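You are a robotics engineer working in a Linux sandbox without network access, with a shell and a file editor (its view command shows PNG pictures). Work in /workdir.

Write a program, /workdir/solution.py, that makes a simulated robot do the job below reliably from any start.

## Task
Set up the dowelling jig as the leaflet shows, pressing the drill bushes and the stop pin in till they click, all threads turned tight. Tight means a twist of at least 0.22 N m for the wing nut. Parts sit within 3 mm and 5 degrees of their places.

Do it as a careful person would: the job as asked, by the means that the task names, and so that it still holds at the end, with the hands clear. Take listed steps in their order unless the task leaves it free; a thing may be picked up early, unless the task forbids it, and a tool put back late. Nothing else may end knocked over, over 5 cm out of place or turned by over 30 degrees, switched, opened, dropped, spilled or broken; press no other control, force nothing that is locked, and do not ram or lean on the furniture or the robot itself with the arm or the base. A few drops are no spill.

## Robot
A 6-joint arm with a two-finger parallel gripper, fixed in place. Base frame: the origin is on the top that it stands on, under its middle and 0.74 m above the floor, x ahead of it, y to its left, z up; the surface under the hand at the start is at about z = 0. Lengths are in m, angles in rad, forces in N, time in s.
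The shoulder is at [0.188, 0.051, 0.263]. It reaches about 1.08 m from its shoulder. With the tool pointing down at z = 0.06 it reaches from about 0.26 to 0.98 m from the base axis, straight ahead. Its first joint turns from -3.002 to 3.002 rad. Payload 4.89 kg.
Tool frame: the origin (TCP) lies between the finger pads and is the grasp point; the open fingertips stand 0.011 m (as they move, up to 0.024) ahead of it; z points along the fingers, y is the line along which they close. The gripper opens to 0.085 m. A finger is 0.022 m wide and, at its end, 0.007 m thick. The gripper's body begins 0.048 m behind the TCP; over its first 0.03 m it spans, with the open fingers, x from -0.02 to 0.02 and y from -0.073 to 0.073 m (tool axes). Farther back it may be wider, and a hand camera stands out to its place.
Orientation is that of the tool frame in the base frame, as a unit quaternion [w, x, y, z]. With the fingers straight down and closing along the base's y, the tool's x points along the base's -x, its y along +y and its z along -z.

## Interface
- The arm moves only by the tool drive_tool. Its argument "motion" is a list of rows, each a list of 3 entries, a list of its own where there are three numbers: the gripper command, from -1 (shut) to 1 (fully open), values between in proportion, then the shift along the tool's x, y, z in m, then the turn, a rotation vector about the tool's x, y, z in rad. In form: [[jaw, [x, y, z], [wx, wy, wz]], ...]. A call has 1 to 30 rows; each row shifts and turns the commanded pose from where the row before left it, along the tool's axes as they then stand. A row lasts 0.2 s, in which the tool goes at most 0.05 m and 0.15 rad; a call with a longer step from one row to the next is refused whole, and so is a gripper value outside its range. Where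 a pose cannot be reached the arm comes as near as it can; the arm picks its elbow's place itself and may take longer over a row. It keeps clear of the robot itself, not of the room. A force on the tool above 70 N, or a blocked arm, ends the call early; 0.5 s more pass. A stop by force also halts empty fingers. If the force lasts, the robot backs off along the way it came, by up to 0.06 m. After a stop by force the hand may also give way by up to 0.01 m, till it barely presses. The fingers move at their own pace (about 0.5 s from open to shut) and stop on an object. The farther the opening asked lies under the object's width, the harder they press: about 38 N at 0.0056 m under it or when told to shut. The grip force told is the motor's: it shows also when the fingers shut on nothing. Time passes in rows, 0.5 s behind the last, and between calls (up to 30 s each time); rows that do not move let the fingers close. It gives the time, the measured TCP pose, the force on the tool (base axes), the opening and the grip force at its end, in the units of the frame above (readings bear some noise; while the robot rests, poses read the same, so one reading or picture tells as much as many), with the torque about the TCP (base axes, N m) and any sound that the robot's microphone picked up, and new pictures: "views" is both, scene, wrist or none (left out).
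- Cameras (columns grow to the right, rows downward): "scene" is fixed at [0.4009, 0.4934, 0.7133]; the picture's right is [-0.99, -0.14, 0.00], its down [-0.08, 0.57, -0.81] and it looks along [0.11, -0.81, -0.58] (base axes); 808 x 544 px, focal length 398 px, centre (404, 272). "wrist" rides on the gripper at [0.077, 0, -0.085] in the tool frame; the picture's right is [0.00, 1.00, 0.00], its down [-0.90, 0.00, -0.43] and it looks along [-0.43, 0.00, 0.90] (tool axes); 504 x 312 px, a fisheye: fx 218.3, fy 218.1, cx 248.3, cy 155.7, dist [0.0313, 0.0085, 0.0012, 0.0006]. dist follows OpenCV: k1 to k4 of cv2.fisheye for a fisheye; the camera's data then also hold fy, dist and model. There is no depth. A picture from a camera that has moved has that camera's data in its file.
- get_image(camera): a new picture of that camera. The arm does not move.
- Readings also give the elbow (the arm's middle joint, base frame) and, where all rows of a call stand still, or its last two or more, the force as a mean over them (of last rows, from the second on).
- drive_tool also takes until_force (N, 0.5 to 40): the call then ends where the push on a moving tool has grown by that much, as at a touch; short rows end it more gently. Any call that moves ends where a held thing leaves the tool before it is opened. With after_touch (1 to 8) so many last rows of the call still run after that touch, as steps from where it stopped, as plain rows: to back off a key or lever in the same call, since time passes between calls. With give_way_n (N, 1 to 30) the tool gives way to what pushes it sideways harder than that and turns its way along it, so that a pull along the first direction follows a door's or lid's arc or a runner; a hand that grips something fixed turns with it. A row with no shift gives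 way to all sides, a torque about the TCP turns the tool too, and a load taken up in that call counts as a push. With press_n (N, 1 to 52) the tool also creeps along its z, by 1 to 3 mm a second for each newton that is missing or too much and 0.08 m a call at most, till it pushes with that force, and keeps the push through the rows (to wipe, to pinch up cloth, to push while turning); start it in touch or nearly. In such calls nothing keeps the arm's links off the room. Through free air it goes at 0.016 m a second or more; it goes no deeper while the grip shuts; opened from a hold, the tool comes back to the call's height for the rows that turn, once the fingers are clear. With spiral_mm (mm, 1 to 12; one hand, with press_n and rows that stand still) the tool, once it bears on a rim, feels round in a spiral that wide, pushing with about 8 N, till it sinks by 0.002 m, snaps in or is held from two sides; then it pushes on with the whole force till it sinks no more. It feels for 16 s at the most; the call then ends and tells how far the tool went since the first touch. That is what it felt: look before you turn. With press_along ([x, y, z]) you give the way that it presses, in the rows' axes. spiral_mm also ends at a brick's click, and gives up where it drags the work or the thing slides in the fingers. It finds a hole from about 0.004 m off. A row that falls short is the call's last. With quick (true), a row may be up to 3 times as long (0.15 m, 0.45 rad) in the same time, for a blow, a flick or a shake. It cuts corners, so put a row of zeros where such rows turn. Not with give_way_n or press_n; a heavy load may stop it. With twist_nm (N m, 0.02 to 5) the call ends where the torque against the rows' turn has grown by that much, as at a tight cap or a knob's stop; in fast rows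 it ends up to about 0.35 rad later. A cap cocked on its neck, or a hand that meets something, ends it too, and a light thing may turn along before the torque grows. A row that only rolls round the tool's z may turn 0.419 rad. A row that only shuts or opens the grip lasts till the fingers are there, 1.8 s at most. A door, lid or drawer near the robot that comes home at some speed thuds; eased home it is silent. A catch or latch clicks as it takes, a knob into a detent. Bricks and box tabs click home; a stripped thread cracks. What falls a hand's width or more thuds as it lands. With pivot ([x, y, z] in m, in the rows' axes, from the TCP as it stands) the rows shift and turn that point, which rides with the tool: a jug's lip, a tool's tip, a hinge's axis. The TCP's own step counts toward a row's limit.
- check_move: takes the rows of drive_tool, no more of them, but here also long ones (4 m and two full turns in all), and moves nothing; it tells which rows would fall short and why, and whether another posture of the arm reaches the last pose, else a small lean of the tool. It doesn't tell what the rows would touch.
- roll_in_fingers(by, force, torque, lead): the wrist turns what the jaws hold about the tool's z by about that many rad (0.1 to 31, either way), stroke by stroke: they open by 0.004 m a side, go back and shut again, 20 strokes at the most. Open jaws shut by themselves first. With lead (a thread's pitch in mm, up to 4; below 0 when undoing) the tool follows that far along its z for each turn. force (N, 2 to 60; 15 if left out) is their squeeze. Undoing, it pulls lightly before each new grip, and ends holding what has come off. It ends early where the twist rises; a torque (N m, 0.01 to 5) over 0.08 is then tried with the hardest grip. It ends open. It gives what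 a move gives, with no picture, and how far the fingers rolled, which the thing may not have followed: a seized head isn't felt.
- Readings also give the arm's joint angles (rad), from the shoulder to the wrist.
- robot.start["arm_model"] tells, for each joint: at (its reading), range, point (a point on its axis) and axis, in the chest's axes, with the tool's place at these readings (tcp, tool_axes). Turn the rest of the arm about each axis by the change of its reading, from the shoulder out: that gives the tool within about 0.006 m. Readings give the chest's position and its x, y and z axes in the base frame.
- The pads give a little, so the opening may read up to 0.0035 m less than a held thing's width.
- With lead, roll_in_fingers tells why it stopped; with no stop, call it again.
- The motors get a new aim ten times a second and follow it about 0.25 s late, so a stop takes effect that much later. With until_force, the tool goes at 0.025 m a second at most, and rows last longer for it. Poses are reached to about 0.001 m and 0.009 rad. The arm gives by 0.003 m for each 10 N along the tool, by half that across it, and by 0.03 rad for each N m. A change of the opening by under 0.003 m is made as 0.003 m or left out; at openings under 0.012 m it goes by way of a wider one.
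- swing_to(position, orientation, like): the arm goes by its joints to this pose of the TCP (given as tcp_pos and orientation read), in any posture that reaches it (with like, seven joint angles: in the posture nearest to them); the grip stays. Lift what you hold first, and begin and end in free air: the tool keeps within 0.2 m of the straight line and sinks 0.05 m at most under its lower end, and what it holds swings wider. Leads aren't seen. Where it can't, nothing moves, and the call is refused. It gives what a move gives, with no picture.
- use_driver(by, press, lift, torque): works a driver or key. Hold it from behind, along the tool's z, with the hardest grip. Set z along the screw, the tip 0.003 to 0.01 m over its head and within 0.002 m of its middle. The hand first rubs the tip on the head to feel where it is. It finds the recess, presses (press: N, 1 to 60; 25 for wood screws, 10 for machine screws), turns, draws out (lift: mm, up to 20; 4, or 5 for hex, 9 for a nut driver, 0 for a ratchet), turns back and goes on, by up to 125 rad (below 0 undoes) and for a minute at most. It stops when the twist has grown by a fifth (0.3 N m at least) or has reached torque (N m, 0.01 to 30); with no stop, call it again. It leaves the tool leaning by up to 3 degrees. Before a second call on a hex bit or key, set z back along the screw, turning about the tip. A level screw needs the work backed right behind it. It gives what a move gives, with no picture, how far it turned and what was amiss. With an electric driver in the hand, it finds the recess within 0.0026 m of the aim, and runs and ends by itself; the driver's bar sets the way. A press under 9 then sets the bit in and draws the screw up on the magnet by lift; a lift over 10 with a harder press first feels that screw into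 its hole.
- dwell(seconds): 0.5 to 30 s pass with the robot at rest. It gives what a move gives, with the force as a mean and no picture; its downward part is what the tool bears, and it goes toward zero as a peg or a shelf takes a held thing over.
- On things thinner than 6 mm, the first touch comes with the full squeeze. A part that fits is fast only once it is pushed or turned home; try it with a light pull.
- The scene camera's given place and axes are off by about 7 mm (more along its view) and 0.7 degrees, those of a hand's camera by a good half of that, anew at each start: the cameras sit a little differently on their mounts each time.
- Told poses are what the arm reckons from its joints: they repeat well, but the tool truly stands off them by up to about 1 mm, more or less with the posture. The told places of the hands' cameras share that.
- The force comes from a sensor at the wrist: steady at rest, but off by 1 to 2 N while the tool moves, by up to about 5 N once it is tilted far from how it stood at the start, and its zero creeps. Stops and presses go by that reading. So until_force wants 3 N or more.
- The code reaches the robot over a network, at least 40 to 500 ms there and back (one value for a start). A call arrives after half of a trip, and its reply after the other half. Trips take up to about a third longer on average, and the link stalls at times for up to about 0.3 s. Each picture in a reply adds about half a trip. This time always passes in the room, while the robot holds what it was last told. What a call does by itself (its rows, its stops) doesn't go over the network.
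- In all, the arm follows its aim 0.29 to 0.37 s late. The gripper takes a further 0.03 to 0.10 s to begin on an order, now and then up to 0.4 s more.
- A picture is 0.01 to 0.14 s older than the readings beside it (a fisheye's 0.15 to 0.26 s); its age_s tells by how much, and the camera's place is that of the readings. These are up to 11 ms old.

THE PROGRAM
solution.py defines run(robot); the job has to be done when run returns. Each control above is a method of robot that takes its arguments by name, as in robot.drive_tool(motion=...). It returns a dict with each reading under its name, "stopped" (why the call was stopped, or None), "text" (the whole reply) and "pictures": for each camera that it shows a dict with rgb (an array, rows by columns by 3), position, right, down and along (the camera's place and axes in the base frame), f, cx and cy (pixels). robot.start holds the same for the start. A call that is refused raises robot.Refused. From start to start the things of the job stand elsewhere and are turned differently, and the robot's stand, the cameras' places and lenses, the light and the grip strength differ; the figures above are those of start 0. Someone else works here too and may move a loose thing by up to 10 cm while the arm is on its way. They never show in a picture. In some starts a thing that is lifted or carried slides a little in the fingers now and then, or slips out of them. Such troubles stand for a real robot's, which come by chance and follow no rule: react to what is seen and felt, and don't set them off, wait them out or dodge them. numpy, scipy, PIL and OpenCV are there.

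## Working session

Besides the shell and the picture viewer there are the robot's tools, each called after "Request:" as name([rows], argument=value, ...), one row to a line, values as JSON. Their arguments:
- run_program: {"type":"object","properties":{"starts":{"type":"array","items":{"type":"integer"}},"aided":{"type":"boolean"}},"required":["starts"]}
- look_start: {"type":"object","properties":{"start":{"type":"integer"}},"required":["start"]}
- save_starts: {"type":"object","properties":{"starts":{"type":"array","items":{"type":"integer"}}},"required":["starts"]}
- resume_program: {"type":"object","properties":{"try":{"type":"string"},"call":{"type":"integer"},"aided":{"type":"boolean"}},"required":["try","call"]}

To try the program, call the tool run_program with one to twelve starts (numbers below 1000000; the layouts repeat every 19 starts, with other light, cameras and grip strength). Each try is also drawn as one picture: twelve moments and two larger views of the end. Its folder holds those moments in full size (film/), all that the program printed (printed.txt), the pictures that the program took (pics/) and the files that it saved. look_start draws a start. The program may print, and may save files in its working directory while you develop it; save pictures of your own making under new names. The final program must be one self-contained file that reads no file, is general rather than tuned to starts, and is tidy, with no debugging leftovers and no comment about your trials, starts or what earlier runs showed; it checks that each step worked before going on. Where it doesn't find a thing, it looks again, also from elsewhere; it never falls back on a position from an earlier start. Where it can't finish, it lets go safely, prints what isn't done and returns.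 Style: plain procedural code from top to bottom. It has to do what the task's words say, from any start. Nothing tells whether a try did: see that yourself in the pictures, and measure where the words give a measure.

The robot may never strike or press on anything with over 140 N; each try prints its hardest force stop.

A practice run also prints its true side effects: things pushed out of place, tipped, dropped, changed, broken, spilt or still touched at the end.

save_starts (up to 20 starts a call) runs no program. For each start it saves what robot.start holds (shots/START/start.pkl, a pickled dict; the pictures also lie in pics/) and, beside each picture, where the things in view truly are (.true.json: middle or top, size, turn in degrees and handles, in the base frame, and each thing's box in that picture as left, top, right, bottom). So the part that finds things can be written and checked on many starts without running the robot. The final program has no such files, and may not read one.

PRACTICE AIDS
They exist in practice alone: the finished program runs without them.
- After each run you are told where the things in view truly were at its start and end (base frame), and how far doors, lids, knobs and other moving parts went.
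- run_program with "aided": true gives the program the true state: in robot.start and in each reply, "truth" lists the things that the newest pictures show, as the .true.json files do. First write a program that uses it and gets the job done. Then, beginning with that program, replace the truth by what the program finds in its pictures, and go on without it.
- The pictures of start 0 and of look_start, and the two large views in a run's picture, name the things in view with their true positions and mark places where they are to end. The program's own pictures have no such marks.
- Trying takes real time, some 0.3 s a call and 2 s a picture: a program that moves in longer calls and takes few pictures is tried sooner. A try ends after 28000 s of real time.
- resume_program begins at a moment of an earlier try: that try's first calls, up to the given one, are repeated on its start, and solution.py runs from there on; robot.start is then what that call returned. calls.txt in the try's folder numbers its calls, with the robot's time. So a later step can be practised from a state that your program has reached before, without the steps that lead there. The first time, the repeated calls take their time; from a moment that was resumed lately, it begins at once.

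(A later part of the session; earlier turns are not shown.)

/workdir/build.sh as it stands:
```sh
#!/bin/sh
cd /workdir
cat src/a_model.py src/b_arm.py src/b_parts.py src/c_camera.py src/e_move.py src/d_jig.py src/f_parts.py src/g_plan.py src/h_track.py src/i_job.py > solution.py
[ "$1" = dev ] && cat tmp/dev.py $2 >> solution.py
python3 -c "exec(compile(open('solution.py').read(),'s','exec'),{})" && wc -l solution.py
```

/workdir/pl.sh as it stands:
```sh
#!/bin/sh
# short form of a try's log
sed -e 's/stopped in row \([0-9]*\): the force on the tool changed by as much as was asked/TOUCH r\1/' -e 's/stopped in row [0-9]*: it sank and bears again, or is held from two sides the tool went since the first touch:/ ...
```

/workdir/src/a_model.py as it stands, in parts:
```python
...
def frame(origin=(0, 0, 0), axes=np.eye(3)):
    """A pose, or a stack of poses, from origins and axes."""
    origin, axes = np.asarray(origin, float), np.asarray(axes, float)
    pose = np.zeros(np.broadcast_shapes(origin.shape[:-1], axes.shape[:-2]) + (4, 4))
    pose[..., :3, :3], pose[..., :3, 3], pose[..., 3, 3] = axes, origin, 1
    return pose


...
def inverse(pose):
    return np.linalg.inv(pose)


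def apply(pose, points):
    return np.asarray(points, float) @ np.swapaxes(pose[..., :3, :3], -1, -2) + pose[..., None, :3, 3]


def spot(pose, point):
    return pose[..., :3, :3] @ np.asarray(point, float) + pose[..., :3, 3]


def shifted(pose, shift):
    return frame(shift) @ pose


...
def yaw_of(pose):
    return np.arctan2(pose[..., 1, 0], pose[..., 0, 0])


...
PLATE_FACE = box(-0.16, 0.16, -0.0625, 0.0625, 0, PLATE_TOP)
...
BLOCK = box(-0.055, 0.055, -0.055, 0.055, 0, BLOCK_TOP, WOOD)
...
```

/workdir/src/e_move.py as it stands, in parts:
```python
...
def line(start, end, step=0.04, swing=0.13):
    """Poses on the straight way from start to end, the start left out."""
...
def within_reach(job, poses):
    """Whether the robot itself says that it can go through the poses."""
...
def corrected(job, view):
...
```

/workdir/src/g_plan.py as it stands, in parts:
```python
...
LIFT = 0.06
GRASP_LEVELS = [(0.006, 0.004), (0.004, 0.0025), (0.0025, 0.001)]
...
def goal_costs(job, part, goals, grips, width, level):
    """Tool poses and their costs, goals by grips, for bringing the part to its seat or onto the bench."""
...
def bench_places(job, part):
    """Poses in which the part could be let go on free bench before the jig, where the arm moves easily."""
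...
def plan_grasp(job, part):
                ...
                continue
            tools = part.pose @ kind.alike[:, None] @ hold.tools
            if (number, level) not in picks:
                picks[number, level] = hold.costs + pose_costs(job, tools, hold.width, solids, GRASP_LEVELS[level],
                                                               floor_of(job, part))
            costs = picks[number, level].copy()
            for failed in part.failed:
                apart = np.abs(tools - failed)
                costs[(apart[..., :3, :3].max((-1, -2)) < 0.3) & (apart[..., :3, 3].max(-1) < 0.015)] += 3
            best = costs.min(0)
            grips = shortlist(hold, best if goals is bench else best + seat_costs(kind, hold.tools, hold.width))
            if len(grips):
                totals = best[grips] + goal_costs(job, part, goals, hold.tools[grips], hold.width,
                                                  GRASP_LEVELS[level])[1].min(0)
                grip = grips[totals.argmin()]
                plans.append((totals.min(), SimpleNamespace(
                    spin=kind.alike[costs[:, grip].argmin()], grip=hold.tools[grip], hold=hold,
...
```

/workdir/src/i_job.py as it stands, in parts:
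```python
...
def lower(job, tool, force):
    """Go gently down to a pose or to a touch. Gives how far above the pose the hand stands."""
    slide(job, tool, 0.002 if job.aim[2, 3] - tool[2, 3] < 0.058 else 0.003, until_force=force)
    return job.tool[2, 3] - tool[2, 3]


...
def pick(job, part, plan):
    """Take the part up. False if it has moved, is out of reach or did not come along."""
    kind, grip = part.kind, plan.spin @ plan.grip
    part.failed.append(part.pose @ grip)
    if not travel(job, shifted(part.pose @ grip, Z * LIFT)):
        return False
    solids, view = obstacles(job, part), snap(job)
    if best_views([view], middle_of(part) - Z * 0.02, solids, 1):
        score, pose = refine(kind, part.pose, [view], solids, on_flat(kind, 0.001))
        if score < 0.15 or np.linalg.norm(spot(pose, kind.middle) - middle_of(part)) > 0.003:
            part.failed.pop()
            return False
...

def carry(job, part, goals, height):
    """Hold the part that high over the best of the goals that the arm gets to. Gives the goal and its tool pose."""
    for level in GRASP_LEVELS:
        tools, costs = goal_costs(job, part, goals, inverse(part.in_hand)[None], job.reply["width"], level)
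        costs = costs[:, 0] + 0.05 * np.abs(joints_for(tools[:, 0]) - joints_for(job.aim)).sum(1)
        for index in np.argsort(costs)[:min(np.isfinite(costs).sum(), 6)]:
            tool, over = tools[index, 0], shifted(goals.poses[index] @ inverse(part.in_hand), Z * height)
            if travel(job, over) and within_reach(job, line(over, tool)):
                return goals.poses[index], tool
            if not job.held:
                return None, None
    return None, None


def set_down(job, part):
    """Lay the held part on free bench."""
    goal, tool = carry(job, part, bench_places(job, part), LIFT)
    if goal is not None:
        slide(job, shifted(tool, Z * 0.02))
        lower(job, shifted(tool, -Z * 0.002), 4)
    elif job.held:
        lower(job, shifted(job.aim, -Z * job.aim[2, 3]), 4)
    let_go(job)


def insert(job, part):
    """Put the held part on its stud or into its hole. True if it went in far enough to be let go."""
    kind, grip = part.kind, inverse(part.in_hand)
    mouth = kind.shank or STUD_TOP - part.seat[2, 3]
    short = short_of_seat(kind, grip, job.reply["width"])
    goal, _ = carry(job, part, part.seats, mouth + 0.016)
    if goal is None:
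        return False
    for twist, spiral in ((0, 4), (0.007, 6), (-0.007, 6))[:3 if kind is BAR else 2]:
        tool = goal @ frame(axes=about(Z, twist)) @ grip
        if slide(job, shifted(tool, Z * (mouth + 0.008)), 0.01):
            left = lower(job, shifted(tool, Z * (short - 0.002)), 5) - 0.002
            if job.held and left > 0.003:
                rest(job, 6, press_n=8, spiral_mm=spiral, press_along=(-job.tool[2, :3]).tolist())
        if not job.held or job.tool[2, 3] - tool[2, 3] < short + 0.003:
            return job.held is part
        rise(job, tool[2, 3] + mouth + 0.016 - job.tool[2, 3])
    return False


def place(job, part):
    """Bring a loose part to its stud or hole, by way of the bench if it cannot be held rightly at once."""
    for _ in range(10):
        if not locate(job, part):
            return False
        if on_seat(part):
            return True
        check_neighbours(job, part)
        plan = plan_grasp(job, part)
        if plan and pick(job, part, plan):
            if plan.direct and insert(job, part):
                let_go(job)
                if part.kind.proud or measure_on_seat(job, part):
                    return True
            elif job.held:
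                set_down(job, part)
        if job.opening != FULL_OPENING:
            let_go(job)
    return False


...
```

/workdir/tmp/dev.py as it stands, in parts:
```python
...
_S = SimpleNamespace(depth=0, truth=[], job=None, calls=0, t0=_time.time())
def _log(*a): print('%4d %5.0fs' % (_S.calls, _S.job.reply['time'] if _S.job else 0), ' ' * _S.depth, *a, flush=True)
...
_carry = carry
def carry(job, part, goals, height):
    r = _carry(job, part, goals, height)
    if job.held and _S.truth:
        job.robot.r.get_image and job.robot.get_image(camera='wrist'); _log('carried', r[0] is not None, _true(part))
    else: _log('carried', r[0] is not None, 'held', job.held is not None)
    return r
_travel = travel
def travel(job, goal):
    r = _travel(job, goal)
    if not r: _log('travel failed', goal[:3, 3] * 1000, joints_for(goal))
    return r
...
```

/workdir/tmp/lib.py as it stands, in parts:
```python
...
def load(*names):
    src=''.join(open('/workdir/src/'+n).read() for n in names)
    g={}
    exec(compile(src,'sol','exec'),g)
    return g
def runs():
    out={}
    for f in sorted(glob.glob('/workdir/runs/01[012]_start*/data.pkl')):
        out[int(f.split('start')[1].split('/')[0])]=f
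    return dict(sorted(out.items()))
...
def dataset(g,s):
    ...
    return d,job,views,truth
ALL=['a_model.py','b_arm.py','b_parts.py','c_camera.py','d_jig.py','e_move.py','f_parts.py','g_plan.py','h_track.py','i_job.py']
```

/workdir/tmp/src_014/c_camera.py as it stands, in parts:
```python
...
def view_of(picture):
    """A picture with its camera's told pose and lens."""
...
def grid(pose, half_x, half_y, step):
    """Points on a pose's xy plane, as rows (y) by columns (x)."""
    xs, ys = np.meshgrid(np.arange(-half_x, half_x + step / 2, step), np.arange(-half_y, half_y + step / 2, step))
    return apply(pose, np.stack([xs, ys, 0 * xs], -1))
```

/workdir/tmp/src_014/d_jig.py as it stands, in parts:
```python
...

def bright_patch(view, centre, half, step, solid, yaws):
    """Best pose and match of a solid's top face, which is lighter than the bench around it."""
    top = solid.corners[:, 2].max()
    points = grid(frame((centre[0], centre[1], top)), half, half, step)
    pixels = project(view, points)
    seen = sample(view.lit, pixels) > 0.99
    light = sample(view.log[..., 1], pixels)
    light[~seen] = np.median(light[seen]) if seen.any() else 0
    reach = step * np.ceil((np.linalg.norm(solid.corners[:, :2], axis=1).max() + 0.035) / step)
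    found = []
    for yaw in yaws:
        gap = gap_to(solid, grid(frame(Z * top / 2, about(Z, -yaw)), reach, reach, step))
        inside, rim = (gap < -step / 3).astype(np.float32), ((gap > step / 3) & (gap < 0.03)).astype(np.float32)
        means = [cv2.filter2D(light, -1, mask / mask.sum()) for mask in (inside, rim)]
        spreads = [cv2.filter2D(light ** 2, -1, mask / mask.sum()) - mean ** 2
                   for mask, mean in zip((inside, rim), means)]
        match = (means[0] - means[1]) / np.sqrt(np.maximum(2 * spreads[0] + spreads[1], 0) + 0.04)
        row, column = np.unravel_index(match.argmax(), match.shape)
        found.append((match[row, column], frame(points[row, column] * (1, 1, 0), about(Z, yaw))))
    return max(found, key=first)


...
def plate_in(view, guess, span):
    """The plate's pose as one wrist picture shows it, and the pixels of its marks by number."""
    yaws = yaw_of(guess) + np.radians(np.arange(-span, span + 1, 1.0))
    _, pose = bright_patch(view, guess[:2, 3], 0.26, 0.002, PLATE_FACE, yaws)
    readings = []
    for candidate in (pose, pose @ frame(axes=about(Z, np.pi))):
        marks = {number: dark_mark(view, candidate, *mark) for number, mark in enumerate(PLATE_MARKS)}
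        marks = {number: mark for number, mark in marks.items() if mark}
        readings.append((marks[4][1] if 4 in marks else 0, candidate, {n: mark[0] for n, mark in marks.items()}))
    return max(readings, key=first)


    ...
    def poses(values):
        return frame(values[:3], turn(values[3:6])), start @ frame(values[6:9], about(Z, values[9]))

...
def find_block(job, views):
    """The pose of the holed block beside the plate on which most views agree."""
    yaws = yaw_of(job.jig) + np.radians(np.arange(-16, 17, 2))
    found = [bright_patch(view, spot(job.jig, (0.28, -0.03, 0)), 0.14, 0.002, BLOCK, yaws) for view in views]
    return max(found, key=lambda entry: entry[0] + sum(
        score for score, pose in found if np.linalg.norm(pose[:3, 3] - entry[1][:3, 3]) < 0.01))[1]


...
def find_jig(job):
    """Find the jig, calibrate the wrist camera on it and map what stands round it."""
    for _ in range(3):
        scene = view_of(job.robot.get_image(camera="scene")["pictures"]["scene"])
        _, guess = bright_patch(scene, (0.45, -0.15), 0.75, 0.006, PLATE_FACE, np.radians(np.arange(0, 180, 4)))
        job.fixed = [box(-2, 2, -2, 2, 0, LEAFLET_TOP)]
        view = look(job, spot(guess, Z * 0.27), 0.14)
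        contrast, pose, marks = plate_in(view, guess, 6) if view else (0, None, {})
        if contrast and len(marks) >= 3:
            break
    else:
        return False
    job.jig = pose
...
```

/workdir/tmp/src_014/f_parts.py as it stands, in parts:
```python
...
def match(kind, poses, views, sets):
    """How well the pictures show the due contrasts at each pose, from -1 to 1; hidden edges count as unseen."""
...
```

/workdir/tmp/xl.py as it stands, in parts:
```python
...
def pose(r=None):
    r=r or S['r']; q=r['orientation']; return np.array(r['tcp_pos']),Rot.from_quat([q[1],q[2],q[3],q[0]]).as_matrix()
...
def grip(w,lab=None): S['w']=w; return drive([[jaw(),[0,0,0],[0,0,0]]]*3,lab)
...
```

View /workdir/runs/018_start8/film.png

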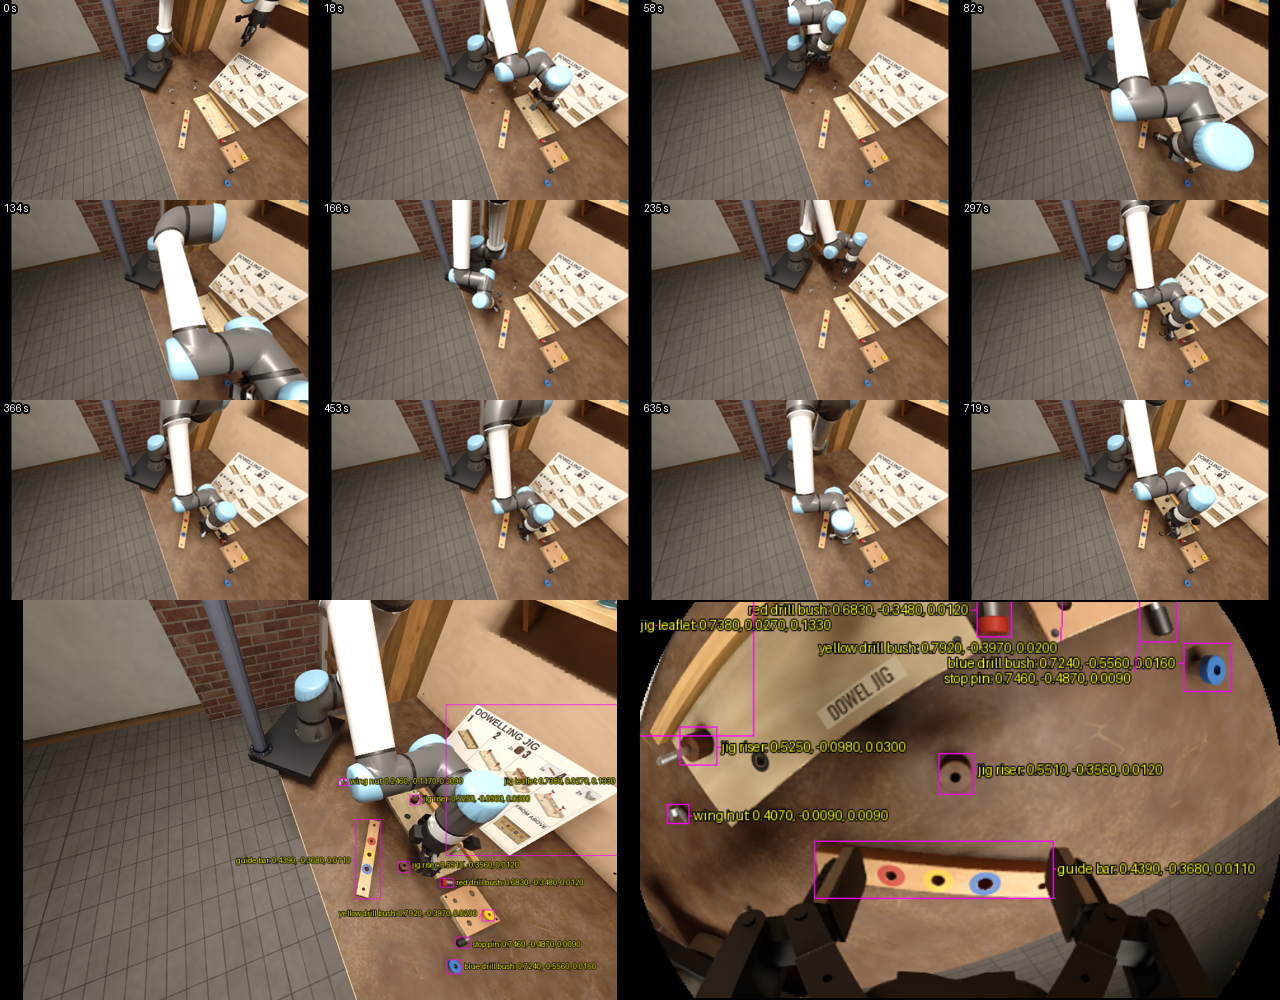

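```bash
cd /workdir && ./pl.sh 018_start1 150 | grep -v "\. {} z" | sed -n 12,140p
```

```text
  78    93s  > fit riser
  88   136s   inspect riser True J[ -75.2 -109.1   12. ] tilt 0 | err [-0.1  0.4  0. ] tt 0 sc 0.49
  88   136s   plan_grasp riser direct True hold 0 tilt 0/0 open 12  
 100   160s   pick riser True J[ -75.  -109.    71.9] tilt 0 | err [-0.3 -0.5 -0.1] tt 0 sc 0.51
 107   165s    carried True J[-109.9   24.3  105.7] tilt 0 | err [ 0.1 -0.5 -0.3] tt 0
 109   171s   insert riser True J[-110.3   24.3   30.3] tilt 0 | err [-0.7  0.3  0.3] tt 0 
 114   177s   measure_on_seat riser True J[-109.6   25.3   26.8] tilt 0 | err [-1.8  0.  -3.2] tt 0 sc 0.55
 114   177s  fit riser True J[-109.6   25.3   26.8] tilt 0 | err [-1.8  0.  -3.2] tt 0 
 114   177s  > fit riser
 124   187s   inspect riser True J[-222.8 -152.1   12. ] tilt 0 | err [-0.4 -0.5 -0. ] tt 0 sc 0.57
 134   201s   inspect guide bar False J[ -30.4 -197.8   11. ] tilt 0 | err [-65.1  51.8   0. ] tt 0 dyaw -0.1 sc 0.15
 149   219s   candidates guide bar 1  
 159   244s   inspect guide bar True J[-113.  -207.1   11. ] tilt 0 | err [-0.1 -0.   0. ] tt 0 dyaw 0.1 sc 0.41
 159   244s   plan_grasp riser direct True hold 0 tilt 0/0 open 12  
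 170   264s   pick riser True J[-222.8 -152.3   71.5] tilt 0 | err [-0.2 -0.4 -0.5] tt 0 sc 0.58
 175   267s    carried True J[109.9  24.  105.6] tilt 0 | err [-0.2  0.1  0.6] tt 0
 177   269s    . {uf: 5} z 46.5 F [-0.8, 0.2, 1.2] Tz 0.0 w 27.2 q 2.03 TOUCH r24
 177   274s   insert riser True J[109.9  23.8  30.3] tilt 0 | err [-0.1  0.3  0.3] tt 0 
 182   280s   measure_on_seat riser True J[110.5  23.6  29.2] tilt 0 | err [-0.3  0.8 -0.8] tt 0 sc 0.53
 182   280s  fit riser True J[110.5  23.6  29.2] tilt 0 | err [-0.3  0.8 -0.8] tt 0 
 182   280s  > fit guide bar
 192   291s   inspect guide bar True J[-113.1 -207.1   11. ] tilt 0 | err [-0.1 -0.   0. ] tt 0 dyaw 0.0 sc 0.4
 192   291s   plan_grasp guide bar direct True hold 1 tilt 0/0 open 12  
 204   319s   pick guide bar True J[-112.6 -207.2   71.3] tilt 0 | err [-0.3  0.4  0.3] tt 0 dyaw -0.1 sc 0.44
 211   328s    carried True J[  0.2  24.1 105. ] tilt 0 | err [-0.7 -0.5  0. ] tt 0 dyaw -0.0
 213   329s    . {uf: 5} z 75.3 F [-0.1, 0.7, 1.1] Tz 0.04 w 35.8 q -0.05 TOUCH r24
 214   334s    . {pn: 8 sp: 4} z 74.0 F [-10.6, -1.8, 5.7] Tz 0.0 w 35.8 q -0.04  the tool went since the first touch: [0.0024, -0.0007, -0.0012]
 217   354s    . {uf: 5} z 106.9 F [-0.4, 0.4, -1.4] Tz -0.01 w 35.8 q -0.06 TOUCH r6
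 218   356s    . {pn: 8 sp: 6} z 101.4 F [0.2, -0.7, 1.5] Tz -0.01 w 35.8 q -0.06 SANK [-0.0009, 0.0011, -0.0053]
 221   361s    . {uf: 5} z 111.7 F [-2.8, 4.3, -3.8] Tz -0.06 w 35.8 q -0.04 TOUCH r3
 222   362s    . {pn: 8 sp: 6} z 81.7 F [-1.0, 1.0, 0.9] Tz -0.07 w 35.8 q -0.07 SANK [0.0007, -0.0001, -0.0009]
 223   376s   insert guide bar False J[ -0.3  23.7 105.1] tilt 0 | err [ 0.   0.4 11.1] tt 0 dyaw 0.2 
 230   381s    carried True J[  59.7 -169.4   70.8] tilt 0 | err [-0.9 -0.6 10.8] tt 1 dyaw 0.7
 232   382s    . {uf: 4} z 39.6 F [0.0, 1.1, 1.4] Tz -0.1 w 35.8 q 0.05 TOUCH r7
 235   389s   set_down guide bar None J[  59.8 -169.6   22.2] tilt 0 | err [-0.8 -0.4 11.2] tt 0 dyaw 0.7 
 245   401s   inspect guide bar True J[  59.9 -170.    11. ] tilt 0 | err [-0.7 -0.   0. ] tt 0 dyaw 0.2 sc 0.44
 245   401s   plan_grasp guide bar direct True hold 1 tilt 0/0 open 12  
 256   423s   pick guide bar True J[  59.5 -170.1   70.5] tilt 0 | err [-0.3 -0.3 -0.5] tt 0 dyaw 0.3 sc 0.46
 263   428s    carried True J[  0.1  24.2 104.6] tilt 0 | err [ 0.4 -0.6 -0.4] tt 0 dyaw -0.0
 265   430s    . {uf: 5} z 70.6 F [-0.4, 0.1, 0.1] Tz -0.01 w 35.8 q -0.05 TOUCH r24
 265   436s   insert guide bar True J[-0.2 23.8 52.8] tilt 0 | err [-0.2 -0.6 -0.2] tt 0 dyaw 0.1 
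 270   441s   measure_on_seat guide bar True J[ 0.1 24.3 53.6] tilt 0 | err [-0.7  0.3  0.6] tt 0 dyaw 0.1 sc 0.5
 270   441s  fit guide bar True J[ 0.1 24.3 53.6] tilt 0 | err [-0.7  0.3  0.6] tt 0 dyaw 0.1 
 270   441s  > fit wing nut
 280   453s   inspect wing nut True J[-226.5   -0.5    9. ] tilt 90 | err [-0.9 -0.3  0. ] tt 90 dyaw 0.3 sc 0.59
 280   453s   plan_grasp wing nut direct False hold 0 tilt 15/75 open 12  
 291   475s   pick wing nut True J[-226.6   -0.4   68.9] tilt 90 | err [-0.9 -0.5 -0.1] tt 90 dyaw 0.0 sc 0.53
 296   482s    carried True J[  89.8 -170.4   73. ] tilt 15 | err [-0.5 -0.6  0. ] tt 15 dyaw 0.1
 298   483s    . {uf: 4} z 24.9 F [-2.0, 1.2, 0.9] Tz -0.18 w 41.9 q 0.21 TOUCH r12
 301   490s   set_down wing nut None J[  90.  -169.8   13.2] tilt 15 | err [-3.1  3.1  2.2] tt 0 dyaw -1.9 
 311   499s   inspect wing nut True J[  85.7 -169.1   11. ] tilt 0 | err [-0.5 -0.4  0. ] tt 0 dyaw -0.8 sc 0.46
 311   499s   plan_grasp wing nut direct True hold 0 tilt 0/0 open 12  
 322   520s   pick wing nut True J[  85.3 -169.2   71.3] tilt 0 | err [-0.2  0.4  0.3] tt 0 dyaw -0.6 sc 0.47
 327   523s    carried True J[-110.    24.2  105.4] tilt 0 | err [0.2 0.5 0.4] tt 0 dyaw 0.1
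 329   524s    . {uf: 5} z 100.1 F [-0.4, 0.6, 1.1] Tz 0.0 w 41.9 q -2.40 TOUCH r9
 329   527s   insert wing nut True J[-110.1   24.    82.6] tilt 0 | err [-0.6 -0.4  0.6] tt 0 dyaw 0.1 
 383   647s    . {'twist_nm': 0.12} z 99.2 F [-1.4, 0.6, 0.1] Tz -0.2 w 41.9 q 0.48 TWIST r14
 384   653s   run_down wing nut True J[-110.   24.   75.] tilt 0 | err [-0.6 -0.3 -0. ] tt 0 dyaw -0.8 
 387   655s    . {uf: 4} z 108.5 F [0.0, 0.5, 1.7] Tz 0.0 w 32.0 q 0.46 TOUCH r9
 387   658s   bears_on_bar wing nut True J[-110.   24.   75.] tilt 0 | err [-0.6 -0.3 -0. ] tt 0 dyaw -0.8 
 397   674s    . {'twist_nm': 0.33} z 91.2 F [-1.3, 0.2, 0.5] Tz 0.22 w 22.7 q -0.27 TWIST r15
 400   683s   tighten wing nut True J[-110.   24.   75.] tilt 0 | err [-0.6 -0.3 -0. ] tt 0 dyaw 1.6 
 402   686s  fit wing nut True J[-110.   24.   75.] tilt 0 | err [-0.6 -0.3 -0. ] tt 0 dyaw 1.6 
 402   686s  > fit wing nut
 412   697s   inspect wing nut True J[-380.8 -159.3    9. ] tilt 90 | err [-0.5 -0.2  0. ] tt 90 dyaw 0.9 sc 0.51
 412   697s   plan_grasp wing nut direct True hold 0 tilt 45/45 open 12  
 421   705s    . {uf: 5} z 21.7 F [0.4, 0.9, 2.0] Tz -0.05 w 54.4 q -2.37 TOUCH r19
 424   714s   pick wing nut True J[-380.8 -159.3   67.8] tilt 90 | err [-0.5  0.9 -0.2] tt 90 dyaw -0.1 sc 0.55
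 430   725s    carried True J[110.3  24.6 104.5] tilt 0 | err [1.1 0.  0.5] tt 7 dyaw 0.2
 432   726s    . {uf: 5} z 106.4 F [-1.5, 1.9, -0.9] Tz 0.22 w 41.9 q 2.28 TOUCH r5
 433   728s    . {pn: 8 sp: 4} z 97.8 F [-2.2, 1.3, -0.1] Tz 0.24 w 41.9 q 2.29 SANK [0.0003, 0.0005, -0.008]
 433   731s   insert wing nut True J[109.7  22.7  83.8] tilt 0 | err [0.9 0.9 1.8] tt 0 dyaw 0.4 
 488   854s    . {'twist_nm': 0.12} z 99.4 F [-2.3, 1.0, 2.7] Tz -0.21 w 41.9 q 1.47 TWIST r14
 489   860s   run_down wing nut True J[110.  24.  75.] tilt 0 | err [-0.2  0.2 -0. ] tt 0 dyaw 1.8 
 492   862s    . {uf: 4} z 108.6 F [-0.7, -0.4, 0.9] Tz -0.04 w 32.0 q 1.46 TOUCH r9
 492   865s   bears_on_bar wing nut True J[110.  24.  75.] tilt 0 | err [-0.2  0.2 -0. ] tt 0 dyaw 1.8 
 502   882s    . {'twist_nm': 0.33} z 91.4 F [0.1, -0.5, 0.2] Tz 0.2 w 22.7 q 0.71 TWIST r13
 506   890s   tighten wing nut True J[110.  24.  75.] tilt 0 | err [-0.2  0.2 -0. ] tt 0 dyaw 1.9 
 508   893s  fit wing nut True J[110.  24.  75.] tilt 0 | err [-0.2  0.2 -0. ] tt 0 dyaw 1.9 
 508   893s  > fit red bush
 518   903s   inspect red bush True J[350.6 -94.4  12. ] tilt 90 | err [-0.8  0.  -0. ] tt 90 sc 0.5
 518   903s   plan_grasp red bush direct True hold 0 tilt 45/45 open 12  
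 527   912s    . {uf: 5} z 31.5 F [-2.1, 1.1, -0.6] Tz -0.07 w 35.8 q 0.02 TOUCH r17
 530   921s   pick red bush False J[350.3 -94.1  12. ] tilt 90 | err [-0.7 -0.4 -0. ] tt 90 sc 0.51
 540   929s   inspect red bush True J[350.1 -94.2  12. ] tilt 90 | err [-0.5 -0.5 -0. ] tt 90 sc 0.55
 540   929s   plan_grasp red bush direct True hold 0 tilt 45/45 open 12  
 549   937s    . {uf: 5} z 31.3 F [-2.9, 1.6, 0.0] Tz -0.06 w 35.8 q 0.01 TOUCH r17
 552   945s   pick red bush False J[350.2 -94.2  12. ] tilt 90 | err [-0.6 -0.5 -0. ] tt 90 sc 0.56
 562   953s   inspect red bush True J[350.1 -94.1  12. ] tilt 90 | err [-0.6 -0.6 -0. ] tt 90 sc 0.55
 562   953s   plan_grasp red bush direct True hold 0 tilt 45/45 open 12  
 571   961s    . {uf: 5} z 31.6 F [-2.2, 1.7, -0.4] Tz -0.02 w 35.5 q 0.02 TOUCH r17
 574   969s   pick red bush False J[350.1 -94.   12. ] tilt 90 | err [-0.7 -0.6 -0. ] tt 90 sc 0.55
 584   977s   inspect red bush True J[350. -94.  12.] tilt 90 | err [-0.6 -0.7 -0. ] tt 90 sc 0.54
 584   977s   plan_grasp red bush direct True hold 0 tilt 45/45 open 12  
 593   985s    . {uf: 5} z 31.8 F [-2.6, 1.7, -0.1] Tz -0.04 w 35.8 q 0.02 TOUCH r17
 596   993s   pick red bush False J[350.1 -94.   12. ] tilt 90 | err [-0.6 -0.6 -0. ] tt 90 sc 0.55
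 606  1001s   inspect red bush True J[350.1 -94.   12. ] tilt 90 | err [-0.7 -0.6 -0. ] tt 90 sc 0.57
 606  1001s   plan_grasp red bush direct True hold 0 tilt 45/45 open 12  
 615  1010s    . {uf: 5} z 31.9 F [-2.6, 2.0, -0.2] Tz 0.01 w 35.8 q 0.01 TOUCH r17
 618  1018s   pick red bush False J[350.3 -94.   12. ] tilt 90 | err [-0.8 -0.5 -0. ] tt 90 sc 0.57
 628  1026s   inspect red bush True J[350.  -94.1  12. ] tilt 90 | err [-0.5 -0.6 -0. ] tt 90 sc 0.55
 628  1026s   plan_grasp red bush direct True hold 0 tilt 45/45 open 12  
 637  1034s    . {uf: 5} z 31.3 F [-2.8, 1.5, -0.4] Tz -0.06 w 36.5 q 0.02 TOUCH r17
 640  1042s   pick red bush False J[350.2 -94.1  12. ] tilt 90 | err [-0.6 -0.5 -0. ] tt 90 sc 0.55
 650  1050s   inspect red bush True J[350.1 -93.9  12. ] tilt 90 | err [-0.7 -0.7 -0. ] tt 90 sc 0.56
 650  1050s   plan_grasp red bush direct True hold 0 tilt 45/45 open 12  
 659  1058s    . {uf: 5} z 31.3 F [-2.6, 1.6, -0.3] Tz -0.04 w 36.5 q 0.01 TOUCH r17
 662  1066s   pick red bush False J[350.2 -94.1  12. ] tilt 90 | err [-0.7 -0.5 -0. ] tt 90 sc 0.56
 672  1074s   inspect red bush True J[350.3 -93.9  12. ] tilt 90 | err [-0.9 -0.5 -0. ] tt 90 sc 0.56
 672  1074s   plan_grasp red bush direct True hold 0 tilt 45/45 open 12  
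 681  1082s    . {uf: 5} z 31.4 F [-2.2, 1.2, -0.5] Tz -0.07 w 35.8 q 0.02 TOUCH r17
 684  1090s   pick red bush False J[350.3 -94.   12. ] tilt 90 | err [-0.8 -0.5 -0. ] tt 90 sc 0.55
 694  1098s   inspect red bush True J[350.2 -94.2  12. ] tilt 90 | err [-0.6 -0.4 -0. ] tt 90 sc 0.56
 694  1098s   plan_grasp red bush direct True hold 0 tilt 45/45 open 12  
 703  1106s    . {uf: 5} z 31.3 F [-2.4, 1.9, 0.0] Tz -0.01 w 36.5 q 0.02 TOUCH r17
 706  1114s   pick red bush False J[350.4 -94.   12. ] tilt 90 | err [-0.8 -0.4 -0. ] tt 90 sc 0.56
 716  1123s   inspect red bush True J[350.1 -94.1  12. ] tilt 90 | err [-0.6 -0.6 -0. ] tt 90 sc 0.55
 716  1123s   plan_grasp red bush direct True hold 0 tilt 45/45 open 12  
 725  1131s    . {uf: 5} z 31.8 F [-2.5, 1.1, 0.3] Tz -0.08 w 35.8 q 0.01 TOUCH r17
 728  1139s   pick red bush False J[350.1 -94.   12. ] tilt 90 | err [-0.7 -0.6 -0. ] tt 90 sc 0.56
 728  1139s  fit red bush False J[350.1 -94.   12. ] tilt 90 | err [-0.7 -0.6 -0. ] tt 90 
Not done: red bush, yellow bush, blue bush, stop pin.
real 1159 s
```

```bash
cd /workdir && cat > tmp/t_8.py <<'E'
import sys; sys.path.insert(0,'tmp')
from lib import *
g=load(*ALL); globals().update(g)
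np.set_printoptions(precision=1,suppress=True,linewidth=200)
for r in ['018_start1','018_start2','018_start17','018_start8','014_start0','014_start4']:
    d=pickle.load(open(f'runs/{r}/job.pkl','rb'))
    J=inverse(d['jig'])
    print(r,d['jig'][:3,3]*1000, np.degrees(yaw_of(d['jig'])))
    for s in d['fixed'][6:8]:
        c=apply(J,s.corners)*1000; print(c[:4].ravel())
E
python3 tmp/t_8.py; grep -n "^ *52[3-8] " runs/018_start1/calls.txt | cut -c1-300; ls runs/018_start1/pics | tail -5; cat tmp/t_blk.py
```

```text
018_start1 [ 545.5 -302.6    0. ] 135.01711125709926
[225.1 113.    0.  335.1 113.    0.  335.1 223.    0.  225.1 223.    0. ]
[-79.7 136.5   0.  -69.1 329.3   0.  -72.3 270.3 265.  339.7 113.5   0. ]
018_start2 [ 549.6 -277.     0. ] -179.95538577459402
[205. -83.   0. 315. -83.   0. 315.  27.   0. 205.  27.   0.]
[-109.3  196.8    0.   -93.9  389.2    0.   -98.6  330.4  265.   309.3  163.2    0. ]
018_start17 [ 263.1 -585.7    0. ] 135.09430705251376
[203.8 -83.6   0.  313.8 -83.6   0.  313.8  26.4   0.  203.8  26.4   0. ]
[-341.1  220.2    0.  -304.2  409.6    0.  -315.5  351.7  265.    71.1  139.8    0. ]
018_start8 [ 585.9 -192.8    0. ] -44.88044972258352
[ 46.9 -64.8   0.  156.9 -64.8   0.  156.9  45.2   0.   46.9  45.2   0. ]
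[-236.   129.3    0.  -273.4  318.7    0.  -262.   260.8  265.   176.   210.7    0. ]
014_start0 [ 548.9 -177.9    0. ] -179.82726248250822
[205.  -82.9   0.  315.  -82.9   0.  315.   27.1   0.  205.   27.1   0. ]
[-129.8  160.6    0.  -138.5  353.4    0.  -135.8  294.4  265.   289.8  179.4    0. ]
014_start4 [ 549.3 -278.8    0. ] -179.88715498995873
[201.1 -81.    0.  311.1 -84.8   0.  314.9  25.1   0.  205.   28.9   0. ]
[ -89.1  155.1    0.  -107.4  347.2    0.  -101.8  288.5  265.   329.1  194.9    0. ]
523:523 909.7 s get_image
524:524 911.4 s drive_tool
525:525 911.5 s check_move
526:526 912.4 s drive_tool
527:527 916.6 s drive_tool
528:528 917.5 s drive_tool
765_wrist.png
770_wrist.json
770_wrist.png
775_wrist.json
775_wrist.png
import sys; sys.path.insert(0,'tmp')
from lib import *
globals().update(load('a_model.py','b_arm.py','c_camera.py','d_jig.py','e_move.py'))
np.set_printoptions(precision=3,suppress=True,linewidth=200)
d=pickle.load(open(runs()[7],'rb'))
for i,(p,w) in enumerate(d['pics']):
    v=view_of(p); tool=v.told@inverse(d['told']); q=joints_for(tool)
    c,r=arm_balls(tool,q)
    cj=apply(inverse(d['jig']),c)
    print(i,tool[:3,3],q,'upper',cj[3],cj[5])
```

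```bash
cd /workdir && cp -r src tmp/src_018 && python3 - <<'E'
import re
def sub(f,a,b):
    s=open('src/'+f).read(); assert s.count(a)==1,(f,a,s.count(a)); open('src/'+f,'w').write(s.replace(a,b))
# block: search only beside the plate's end
sub('d_jig.py','''def bright_patch(view, centre, half, step, solid, yaws):
    """Best pose and match of a solid's top face, which is lighter than the bench around it."""
    top = solid.corners[:, 2].max()
    points = grid(frame((centre[0], centre[1], top)), half, half, step)
''','''def bright_patch(view, centre, span, step, solid, yaws):
    """Best match and pose, within `span` of a centre, of a solid's top face, which is lighter than the bench."""
    top = solid.corners[:, 2].max()
    reach = step * np.ceil((np.linalg.norm(solid.corners[:, :2], axis=1).max() + 0.035) / step)
    points = grid(frame((centre[0], centre[1], top)), span + reach, span + reach, step)
    allowed = np.abs(points[..., :2] - centre[:2]).max(-1) < span
''')
sub('d_jig.py','''    reach = step * np.ceil((np.linalg.norm(solid.corners[:, :2], axis=1).max() + 0.035) / step)
    found = []
''','''    found = []
''')
sub('d_jig.py','''        row, column = np.unravel_index(match.argmax(), match.shape)
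''','''        row, column = np.unravel_index(np.where(allowed, match, -np.inf).argmax(), match.shape)
''')
sub('d_jig.py','guess[:2, 3], 0.26, 0.002','guess[:2, 3], 0.08, 0.002')
sub('d_jig.py','spot(job.jig, (0.28, -0.03, 0)), 0.14, 0.002','spot(job.jig, (0.27, -0.03, 0)), 0.045, 0.002')
sub('d_jig.py','bright_patch(scene, (0.45, -0.15), 0.75, 0.006','bright_patch(scene, (0.45, -0.15), 0.6, 0.006')
# grasp planning
sub('g_plan.py','''apart[..., :3, 3].max(-1) < 0.015)] += 3''','''apart[..., :3, 3].max(-1) < 0.015)] = np.inf''')
sub('i_job.py','''    kind, grip = part.kind, plan.spin @ plan.grip
    part.failed.append''','''    kind, grip, part.pose = part.kind, plan.grip, part.pose @ plan.spin
    part.failed.append''')
sub('i_job.py','''def carry(job, part, goals, height):
    """Hold the part that high over the best of the goals that the arm gets to. Gives the goal and its tool pose."""
    for level in GRASP_LEVELS:
        tools, costs = goal_costs(job, part, goals, inverse(part.in_hand)[None], job.reply["width"], level)
''','''def carry(job, part, plan, goals, height):
    """Hold the part that high over the best of the goals that the arm gets to, and give that goal."""
    for level in GRASP_LEVELS:
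        tools, costs = goal_costs(job, part, goals, plan.grip[None], plan.hold.width, level)
''')
sub('i_job.py','''            tool, over = tools[index, 0], shifted(goals.poses[index] @ inverse(part.in_hand), Z * height)
            if travel(job, over) and within_reach(job, line(over, tool)):
                return goals.poses[index], tool
            if not job.held:
                return None, None
    return None, None
''','''            over = shifted(goals.poses[index] @ inverse(part.in_hand), Z * height)
            if travel(job, over) and within_reach(job, line(over, tools[index, 0])):
                return goals.poses[index]
            if not job.held:
                return None
    return None
''')
sub('i_job.py','''def set_down(job, part):
    """Lay the held part on free bench."""
    goal, tool = carry(job, part, bench_places(job, part), LIFT)
    if goal is not None:
''','''def set_down(job, part, plan):
    """Lay the held part on free bench."""
    goal = carry(job, part, plan, bench_places(job, part), LIFT)
    if goal is not None:
        tool = goal @ inverse(part.in_hand)
''')
sub('i_job.py','def insert(job, part):','def insert(job, part, plan):')
sub('i_job.py','''    goal, _ = carry(job, part, part.seats, mouth + 0.016)
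''','''    captive = max(short + 0.003, 0.009)
    goal = carry(job, part, plan, part.seats, mouth + 0.016)
''')
sub('i_job.py','''            left = lower(job, shifted(tool, Z * (short - 0.002)), 5) - 0.002
            if job.held and left > 0.003:
''','''            lower(job, shifted(tool, Z * (short - 0.002)), 5)
            if job.held and job.tool[2, 3] - tool[2, 3] > captive:
''')
sub('i_job.py','job.tool[2, 3] - tool[2, 3] < short + 0.003:','job.tool[2, 3] - tool[2, 3] <= captive:')
sub('i_job.py','''        if plan and pick(job, part, plan):
            if plan.direct and insert(job, part):
''','''        if plan is None:
            part.failed = []
        elif pick(job, part, plan):
            if plan.direct and insert(job, part, plan):
''')
sub('i_job.py','set_down(job, part)\n        if','set_down(job, part, plan)\n        if')
s=open('tmp/dev.py').read()
s=s.replace('''def carry(job, part, goals, height):
    r = _carry(job, part, goals, height)''','''def carry(job, part, plan, goals, height):
    r = _carry(job, part, plan, goals, height)''').replace("_log('carried', r[0] is not None","_log('carried', r is not None")
s=s.replace('''_travel = travel
''','''_find_jig = find_jig
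def find_jig(job):
    r = _find_jig(job)
    if r:
        J = inverse(job.jig); b, l = job.fixed[6].corners, job.fixed[7].corners
        txt = 'block %s' % (spot(J, b.mean(0))[:2] * 1000)
        for t in _S.truth:
            if 'leaflet' in t['name']: txt += ' leaflet err %s yaw %.1f' % (((l[[0, 2, 3, 5]].mean(0) - t['centre']) * 1000)[:2], (np.degrees(np.arctan2(*(l[3] - l[0])[1::-1])) - t['yaw'] + 45) % 90 - 45)
        _log(txt)
    return r
_travel = travel
''')
open('tmp/dev.py','w').write(s)
E
cat > tmp/t_blk.py <<'E'
import sys; sys.path.insert(0,'tmp')
from lib import *
g=load(*ALL); globals().update(g)
np.set_printoptions(precision=1,suppress=True,linewidth=200)
def rviews(r):
    d=pickle.load(open(f'runs/{r}/job.pkl','rb')); job=SimpleNamespace(jig=d['jig'],camera_error=d['err'])
    vs=[]
    for f in sorted(glob.glob(f'runs/{r}/pics/*_wrist.json')):
        n=int(f.split('/')[-1][:3])
        if n==0: continue
        p=json.load(open(f)); p['rgb']=cv2.imread(f[:-4]+'png')[...,::-1]; v=view_of(p); v.tool=v.told@inverse(d['told']); v.opening=.085; vs.append(corrected(job,v))
        if len(vs)==7: break
    return job,vs
def rep(n,job,vs):
    b=find_block(job,vs); J=inverse(job.jig)
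    yaws = yaw_of(job.jig) + np.radians(np.arange(-16, 17, 2))
    fs=[bright_patch(view, spot(job.jig, (0.27, -0.03, 0)), 0.045, 0.002, BLOCK, yaws) for view in vs]
    print(n,(J@b)[:2,3]*1000,round(np.degrees(yaw_of(J@b))),[(round(float(s),1),int(np.linalg.norm((J@p)[:2,3]-(.26,-.0285))*1000)) for s,p in fs],flush=True)
for r in ['018_start1','018_start2','018_start17','018_start8']: rep(r,*rviews(r))
for s in runs():
    d,job,views,truth=dataset(g,s); rep(s,job,views[:7])
E
python3 tmp/t_blk.py; cat tmp/t_jig.py
```

```text
018_start1 [258.7 -28.6] 0 [(1.5, 1), (1.3, 1), (0.7, 1), (0.5, 1), (0.1, 45), (1.1, 1), (1.5, 1)]
018_start2 [259. -29.] 0 [(1.6, 1), (1.6, 1), (1.3, 1), (0.2, 43), (0.0, 53), (1.0, 1), (1.3, 1)]
018_start17 [258.7 -28.6] 0 [(1.3, 1), (1.4, 1), (0.5, 22), (0.3, 5), (0.1, 42), (0.6, 1), (2.1, 1)]
018_start8 [261.5 -28.6] 0 [(1.2, 1), (1.1, 1), (0.7, 3), (0.5, 1), (0.3, 37), (1.3, 1), (1.4, 1)]
0 [261. -29.] -2 [(1.4, 1), (1.4, 1), (1.1, 1), (0.2, 44), (0.0, 40), (0.8, 32), (1.8, 1)]
1 [258.7 -28.6] 0 [(1.5, 1), (1.3, 1), (0.7, 1), (0.5, 1), (0.1, 45), (1.1, 1), (1.6, 1)]
2 [259. -29.] 0 [(1.6, 1), (1.6, 1), (1.2, 1), (0.2, 43), (0.0, 53), (1.0, 1), (1.3, 1)]
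3 [258.7 -28.6] 0 [(0.5, 1), (1.2, 1), (0.6, 8), (0.4, 3), (0.1, 49), (1.0, 1), (1.5, 1)]
4 [257. -29.] 2 [(0.5, 3), (1.4, 3), (1.4, 1), (0.3, 39), (0.1, 50), (0.8, 1), (1.2, 1)]
5 [261. -29.] 2 [(0.7, 5), (1.9, 1), (1.4, 1), (0.2, 44), (0.0, 52), (0.3, 44), (0.9, 30)]
6 [259. -29.] 2 [(1.1, 1), (0.5, 1), (1.2, 1), (0.3, 1), (0.0, 51), (1.1, 1), (1.1, 1)]
7 [261. -29.] 2 [(1.3, 1), (0.9, 1), (1.4, 1), (0.3, 41), (0.0, 51), (1.5, 1), (1.5, 1)]
8 [261.5 -28.6] 0 [(1.2, 1), (1.1, 1), (0.7, 3), (0.5, 1), (0.3, 36), (1.3, 1), (1.4, 1)]
9 [259.  -27.1] 2 [(1.5, 1), (1.3, 1), (1.2, 1), (0.3, 5), (0.1, 35), (1.3, 1), (1.9, 1)]
10 [259. -29.] 0 [(1.5, 1), (1.6, 1), (1.4, 1), (0.2, 44), (0.1, 32), (0.2, 44), (0.9, 32)]
11 [259. -27.] 2 [(0.9, 1), (1.2, 1), (1.4, 1), (0.3, 43), (0.1, 50), (0.7, 1), (1.1, 1)]
12 [261.5 -28.5] 0 [(0.8, 1), (0.9, 1), (0.7, 3), (0.6, 1), (0.4, 37), (1.2, 1), (1.2, 1)]
13 [260.1 -27.1] 0 [(1.3, 1), (0.8, 1), (0.7, 3), (0.5, 1), (0.3, 38), (1.1, 1), (1.3, 1)]
14 [261. -29.] 2 [(0.4, 20), (1.6, 1), (1.3, 1), (0.3, 43), (0.0, 52), (0.9, 1), (1.8, 1)]
15 [261. -29.] 2 [(1.6, 1), (1.1, 1), (1.4, 1), (0.3, 37), (0.0, 49), (0.9, 1), (1.3, 1)]
16 [259. -29.] -2 [(1.6, 1), (1.2, 1), (1.4, 1), (0.3, 43), (0.1, 47), (1.6, 1), (2.0, 1)]
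17 [258.7 -28.6] 0 [(1.3, 1), (1.4, 1), (0.5, 25), (0.3, 5), (0.1, 42), (0.6, 1), (2.1, 1)]
18 [259. -29.] -2 [(2.0, 1), (1.9, 1), (1.0, 4), (0.1, 44), (0.1, 55), (1.1, 1), (2.3, 1)]
import pickle,time
for f in ('a_model','c_camera','d_jig'): exec(open(f'src/{f}.py').read())
np.set_printoptions(precision=3,suppress=True,linewidth=200)
BARE=box(-.16,.16,-.0625,.0625,0,.018)
out={}
for s in range(19):
    d=pickle.load(open(f'shots/{s}/start.pkl','rb')); v=view_of(d['pictures']['scene']); t=time.time()
    m,P=bright_patch(v,(.45,-.15),.75,.006,BARE,np.radians(np.arange(0,180,4)))
    m2,P2=bright_patch(v,(.45,-.15),.75,.006,BARE,np.radians(np.arange(0,180,4))[:1])
    print(s,round(float(m),2),P[:2,3],round(np.degrees(yaw_of(P))),round(time.time()-t,1)); out[s]=P
pickle.dump(out,open('tmp/coarse.pkl','wb'))
d=pickle.load(open(f'shots/4/start.pkl','rb'));o=[]
for s in (0,7,12+1,18):
    d=pickle.load(open(f'shots/{s}/start.pkl','rb')); v=view_of(d['pictures']['scene'])
    im=sample(d['pictures']['scene']['rgb'],project(v,grid(frame((0,0,.1)),.3,.3,.0015)))[::-1,:,::-1].copy()
    for k in range(0,401,33): im[k,::4]=(0,255,0); im[::4,k]=(0,255,0)
    o.append(im)
cv2.imwrite('tmp/a.png',np.hstack(o))
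```

Request:
save_starts(starts=[114,115,116,117,118,119,120,121,122,123,124,125,126,127,128,129,130,131,132])

```text
shots/114: start.pkl, pics/000_scene.true.json, pics/000_wrist.true.json
shots/115: start.pkl, pics/000_scene.true.json, pics/000_wrist.true.json
shots/116: start.pkl, pics/000_scene.true.json, pics/000_wrist.true.json
shots/117: start.pkl, pics/000_scene.true.json, pics/000_wrist.true.json
shots/118: start.pkl, pics/000_scene.true.json, pics/000_wrist.true.json
shots/119: start.pkl, pics/000_scene.true.json, pics/000_wrist.true.json
shots/120: start.pkl, pics/000_scene.true.json, pics/000_wrist.true.json
shots/121: start.pkl, pics/000_scene.true.json, pics/000_wrist.true.json
shots/122: start.pkl, pics/000_scene.true.json, pics/000_wrist.true.json
shots/123: start.pkl, pics/000_scene.true.json, pics/000_wrist.true.json
shots/124: start.pkl, pics/000_scene.true.json, pics/000_wrist.true.json
shots/125: start.pkl, pics/000_scene.true.json, pics/000_wrist.true.json
shots/126: start.pkl, pics/000_scene.true.json, pics/000_wrist.true.json
shots/127: start.pkl, pics/000_scene.true.json, pics/000_wrist.true.json
shots/128: start.pkl, pics/000_scene.true.json, pics/000_wrist.true.json
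shots/129: start.pkl, pics/000_scene.true.json, pics/000_wrist.true.json
shots/130: start.pkl, pics/000_scene.true.json, pics/000_wrist.true.json
shots/131: start.pkl, pics/000_scene.true.json, pics/000_wrist.true.json
shots/132: start.pkl, pics/000_scene.true.json, pics/000_wrist.true.json
```

Request:
save_starts(starts=[209,210,211,212,213,214,215,216,217,218,219,220,221,222,223,224,225,226,227])

```text
shots/209: start.pkl, pics/000_scene.true.json, pics/000_wrist.true.json
shots/210: start.pkl, pics/000_scene.true.json, pics/000_wrist.true.json
shots/211: start.pkl, pics/000_scene.true.json, pics/000_wrist.true.json
shots/212: start.pkl, pics/000_scene.true.json, pics/000_wrist.true.json
shots/213: start.pkl, pics/000_scene.true.json, pics/000_wrist.true.json
shots/214: start.pkl, pics/000_scene.true.json, pics/000_wrist.true.json
shots/215: start.pkl, pics/000_scene.true.json, pics/000_wrist.true.json
shots/216: start.pkl, pics/000_scene.true.json, pics/000_wrist.true.json
shots/217: start.pkl, pics/000_scene.true.json, pics/000_wrist.true.json
shots/218: start.pkl, pics/000_scene.true.json, pics/000_wrist.true.json
shots/219: start.pkl, pics/000_scene.true.json, pics/000_wrist.true.json
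shots/220: start.pkl, pics/000_scene.true.json, pics/000_wrist.true.json
shots/221: start.pkl, pics/000_scene.true.json, pics/000_wrist.true.json
shots/222: start.pkl, pics/000_scene.true.json, pics/000_wrist.true.json
shots/223: start.pkl, pics/000_scene.true.json, pics/000_wrist.true.json
shots/224: start.pkl, pics/000_scene.true.json, pics/000_wrist.true.json
shots/225: start.pkl, pics/000_scene.true.json, pics/000_wrist.true.json
shots/226: start.pkl, pics/000_scene.true.json, pics/000_wrist.true.json
shots/227: start.pkl, pics/000_scene.true.json, pics/000_wrist.true.json
```

```bash
cd /workdir && cat > tmp/t_jig.py <<'E'
import sys; sys.path.insert(0,'tmp')
from lib import *
g=load(*ALL); globals().update(g)
np.set_printoptions(precision=0,suppress=True,linewidth=200)
for L in range(19):
    jig=pickle.load(open(runs()[L],'rb'))['jig']; out=[]
    for s in (L,114+L,209+L):
        d=pickle.load(open(f'shots/{s}/start.pkl','rb')); v=view_of(d['pictures']['scene'])
        m,P=bright_patch(v,(.45,-.15),.6,.006,PLATE_FACE,np.radians(np.arange(0,180,4)))
        out.append('%.2f %s %d'%(m,(P-jig)[:2,3]*1000,(np.degrees(yaw_of(P)-yaw_of(jig))+90)%180-90))
    print(L,jig[:2,3]*1000,round(np.degrees(yaw_of(jig))),' | '.join(out),flush=True)
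E
python3 tmp/t_jig.py
```

```text
0 [ 549. -178.] -180 1.74 [-9.  4.] 0 | 1.87 [15. -2.] 0 | 1.75 [-9. -2.] 0
1 [ 546. -303.] 135 2.03 [-6.  9.] 0 | 1.39 [0. 3.] 0 | 1.66 [ 0. -9.] -3
2 [ 550. -277.] 180 1.37 [-4. -5.] -3 | 1.75 [-4.  1.] 0 | 1.64 [-4.  7.] 0
3 [ 546. -304.] 135 1.94 [ 6. 28.] 1 | 1.79 [-6. 16.] 1 | 1.45 [-0. 28.] 1
4 [ 549. -279.] -180 1.76 [ 3. -3.] 0 | 1.66 [-3. -3.] 0 | 1.69 [ 3. 21.] 0
5 [ 550. -279.] 180 1.75 [8. 3.] 0 | 1.71 [ -4. -15.] 0 | 1.36 [-4. -3.] -3
6 [ 170. -600.] 90 1.48 [ 10. -12.] 1 | 1.36 [ 4. -6.] 1 | 1.58 [16. -6.] 1
7 [600. -72.] 0 1.66 [6. 6.] 0 | 1.51 [6. 0.] -3 | 1.62 [12.  0.] -3
8 [ 586. -193.] -45 1.55 [2. 1.] 0 | 1.46 [-16.   7.] -3 | 1.43 [-10.   7.] 0
9 [ 599. -177.] 180 1.49 [7. 3.] 0 | 1.83 [ 1. 21.] 4 | 1.47 [ 7. 15.] 4
10 [ 600. -278.] -180 1.57 [-0. 14.] 0 | 1.53 [-12.   8.] 0 | 1.54 [6. 2.] 0
11 [ 600. -278.] -180 1.57 [  0. -10.] 0 | 1.31 [6. 8.] 0 | 1.71 [-24. -16.] 0
12 [ 586. -264.] -45 1.51 [-4. -6.] 0 | 1.71 [-10.   6.] 0 | 1.66 [14. -0.] 0
13 [ 585. -191.] -45 1.82 [-15.  -1.] 0 | 1.56 [-3. -1.] 0 | 1.98 [15. -1.] 0
14 [ 600. -228.] -180 1.92 [ 0. -6.] 0 | 1.79 [  6. -18.] 0 | 1.72 [-30.  18.] 3
15 [ 600. -278.] 180 1.52 [  6. -16.] 0 | 1.79 [ 6. 20.] 0 | 1.30 [-24. -16.] 0
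16 [ 600. -128.] 180 1.77 [-6.  2.] 0 | 1.57 [ 18. -16.] 0 | 1.83 [18.  2.] 0
17 [ 263. -586.] 135 1.54 [-5. 16.] 0 | 1.76 [ 1. -2.] 0 | 1.77 [7. 4.] 0
18 [ 550. -228.] -180 1.39 [-4. -6.] 0 | 1.42 [-4.  0.] 0 | 1.87 [-10.   6.] 0
```

```bash
cd /workdir
./build.sh dev
```

```text
1585 solution.py
```

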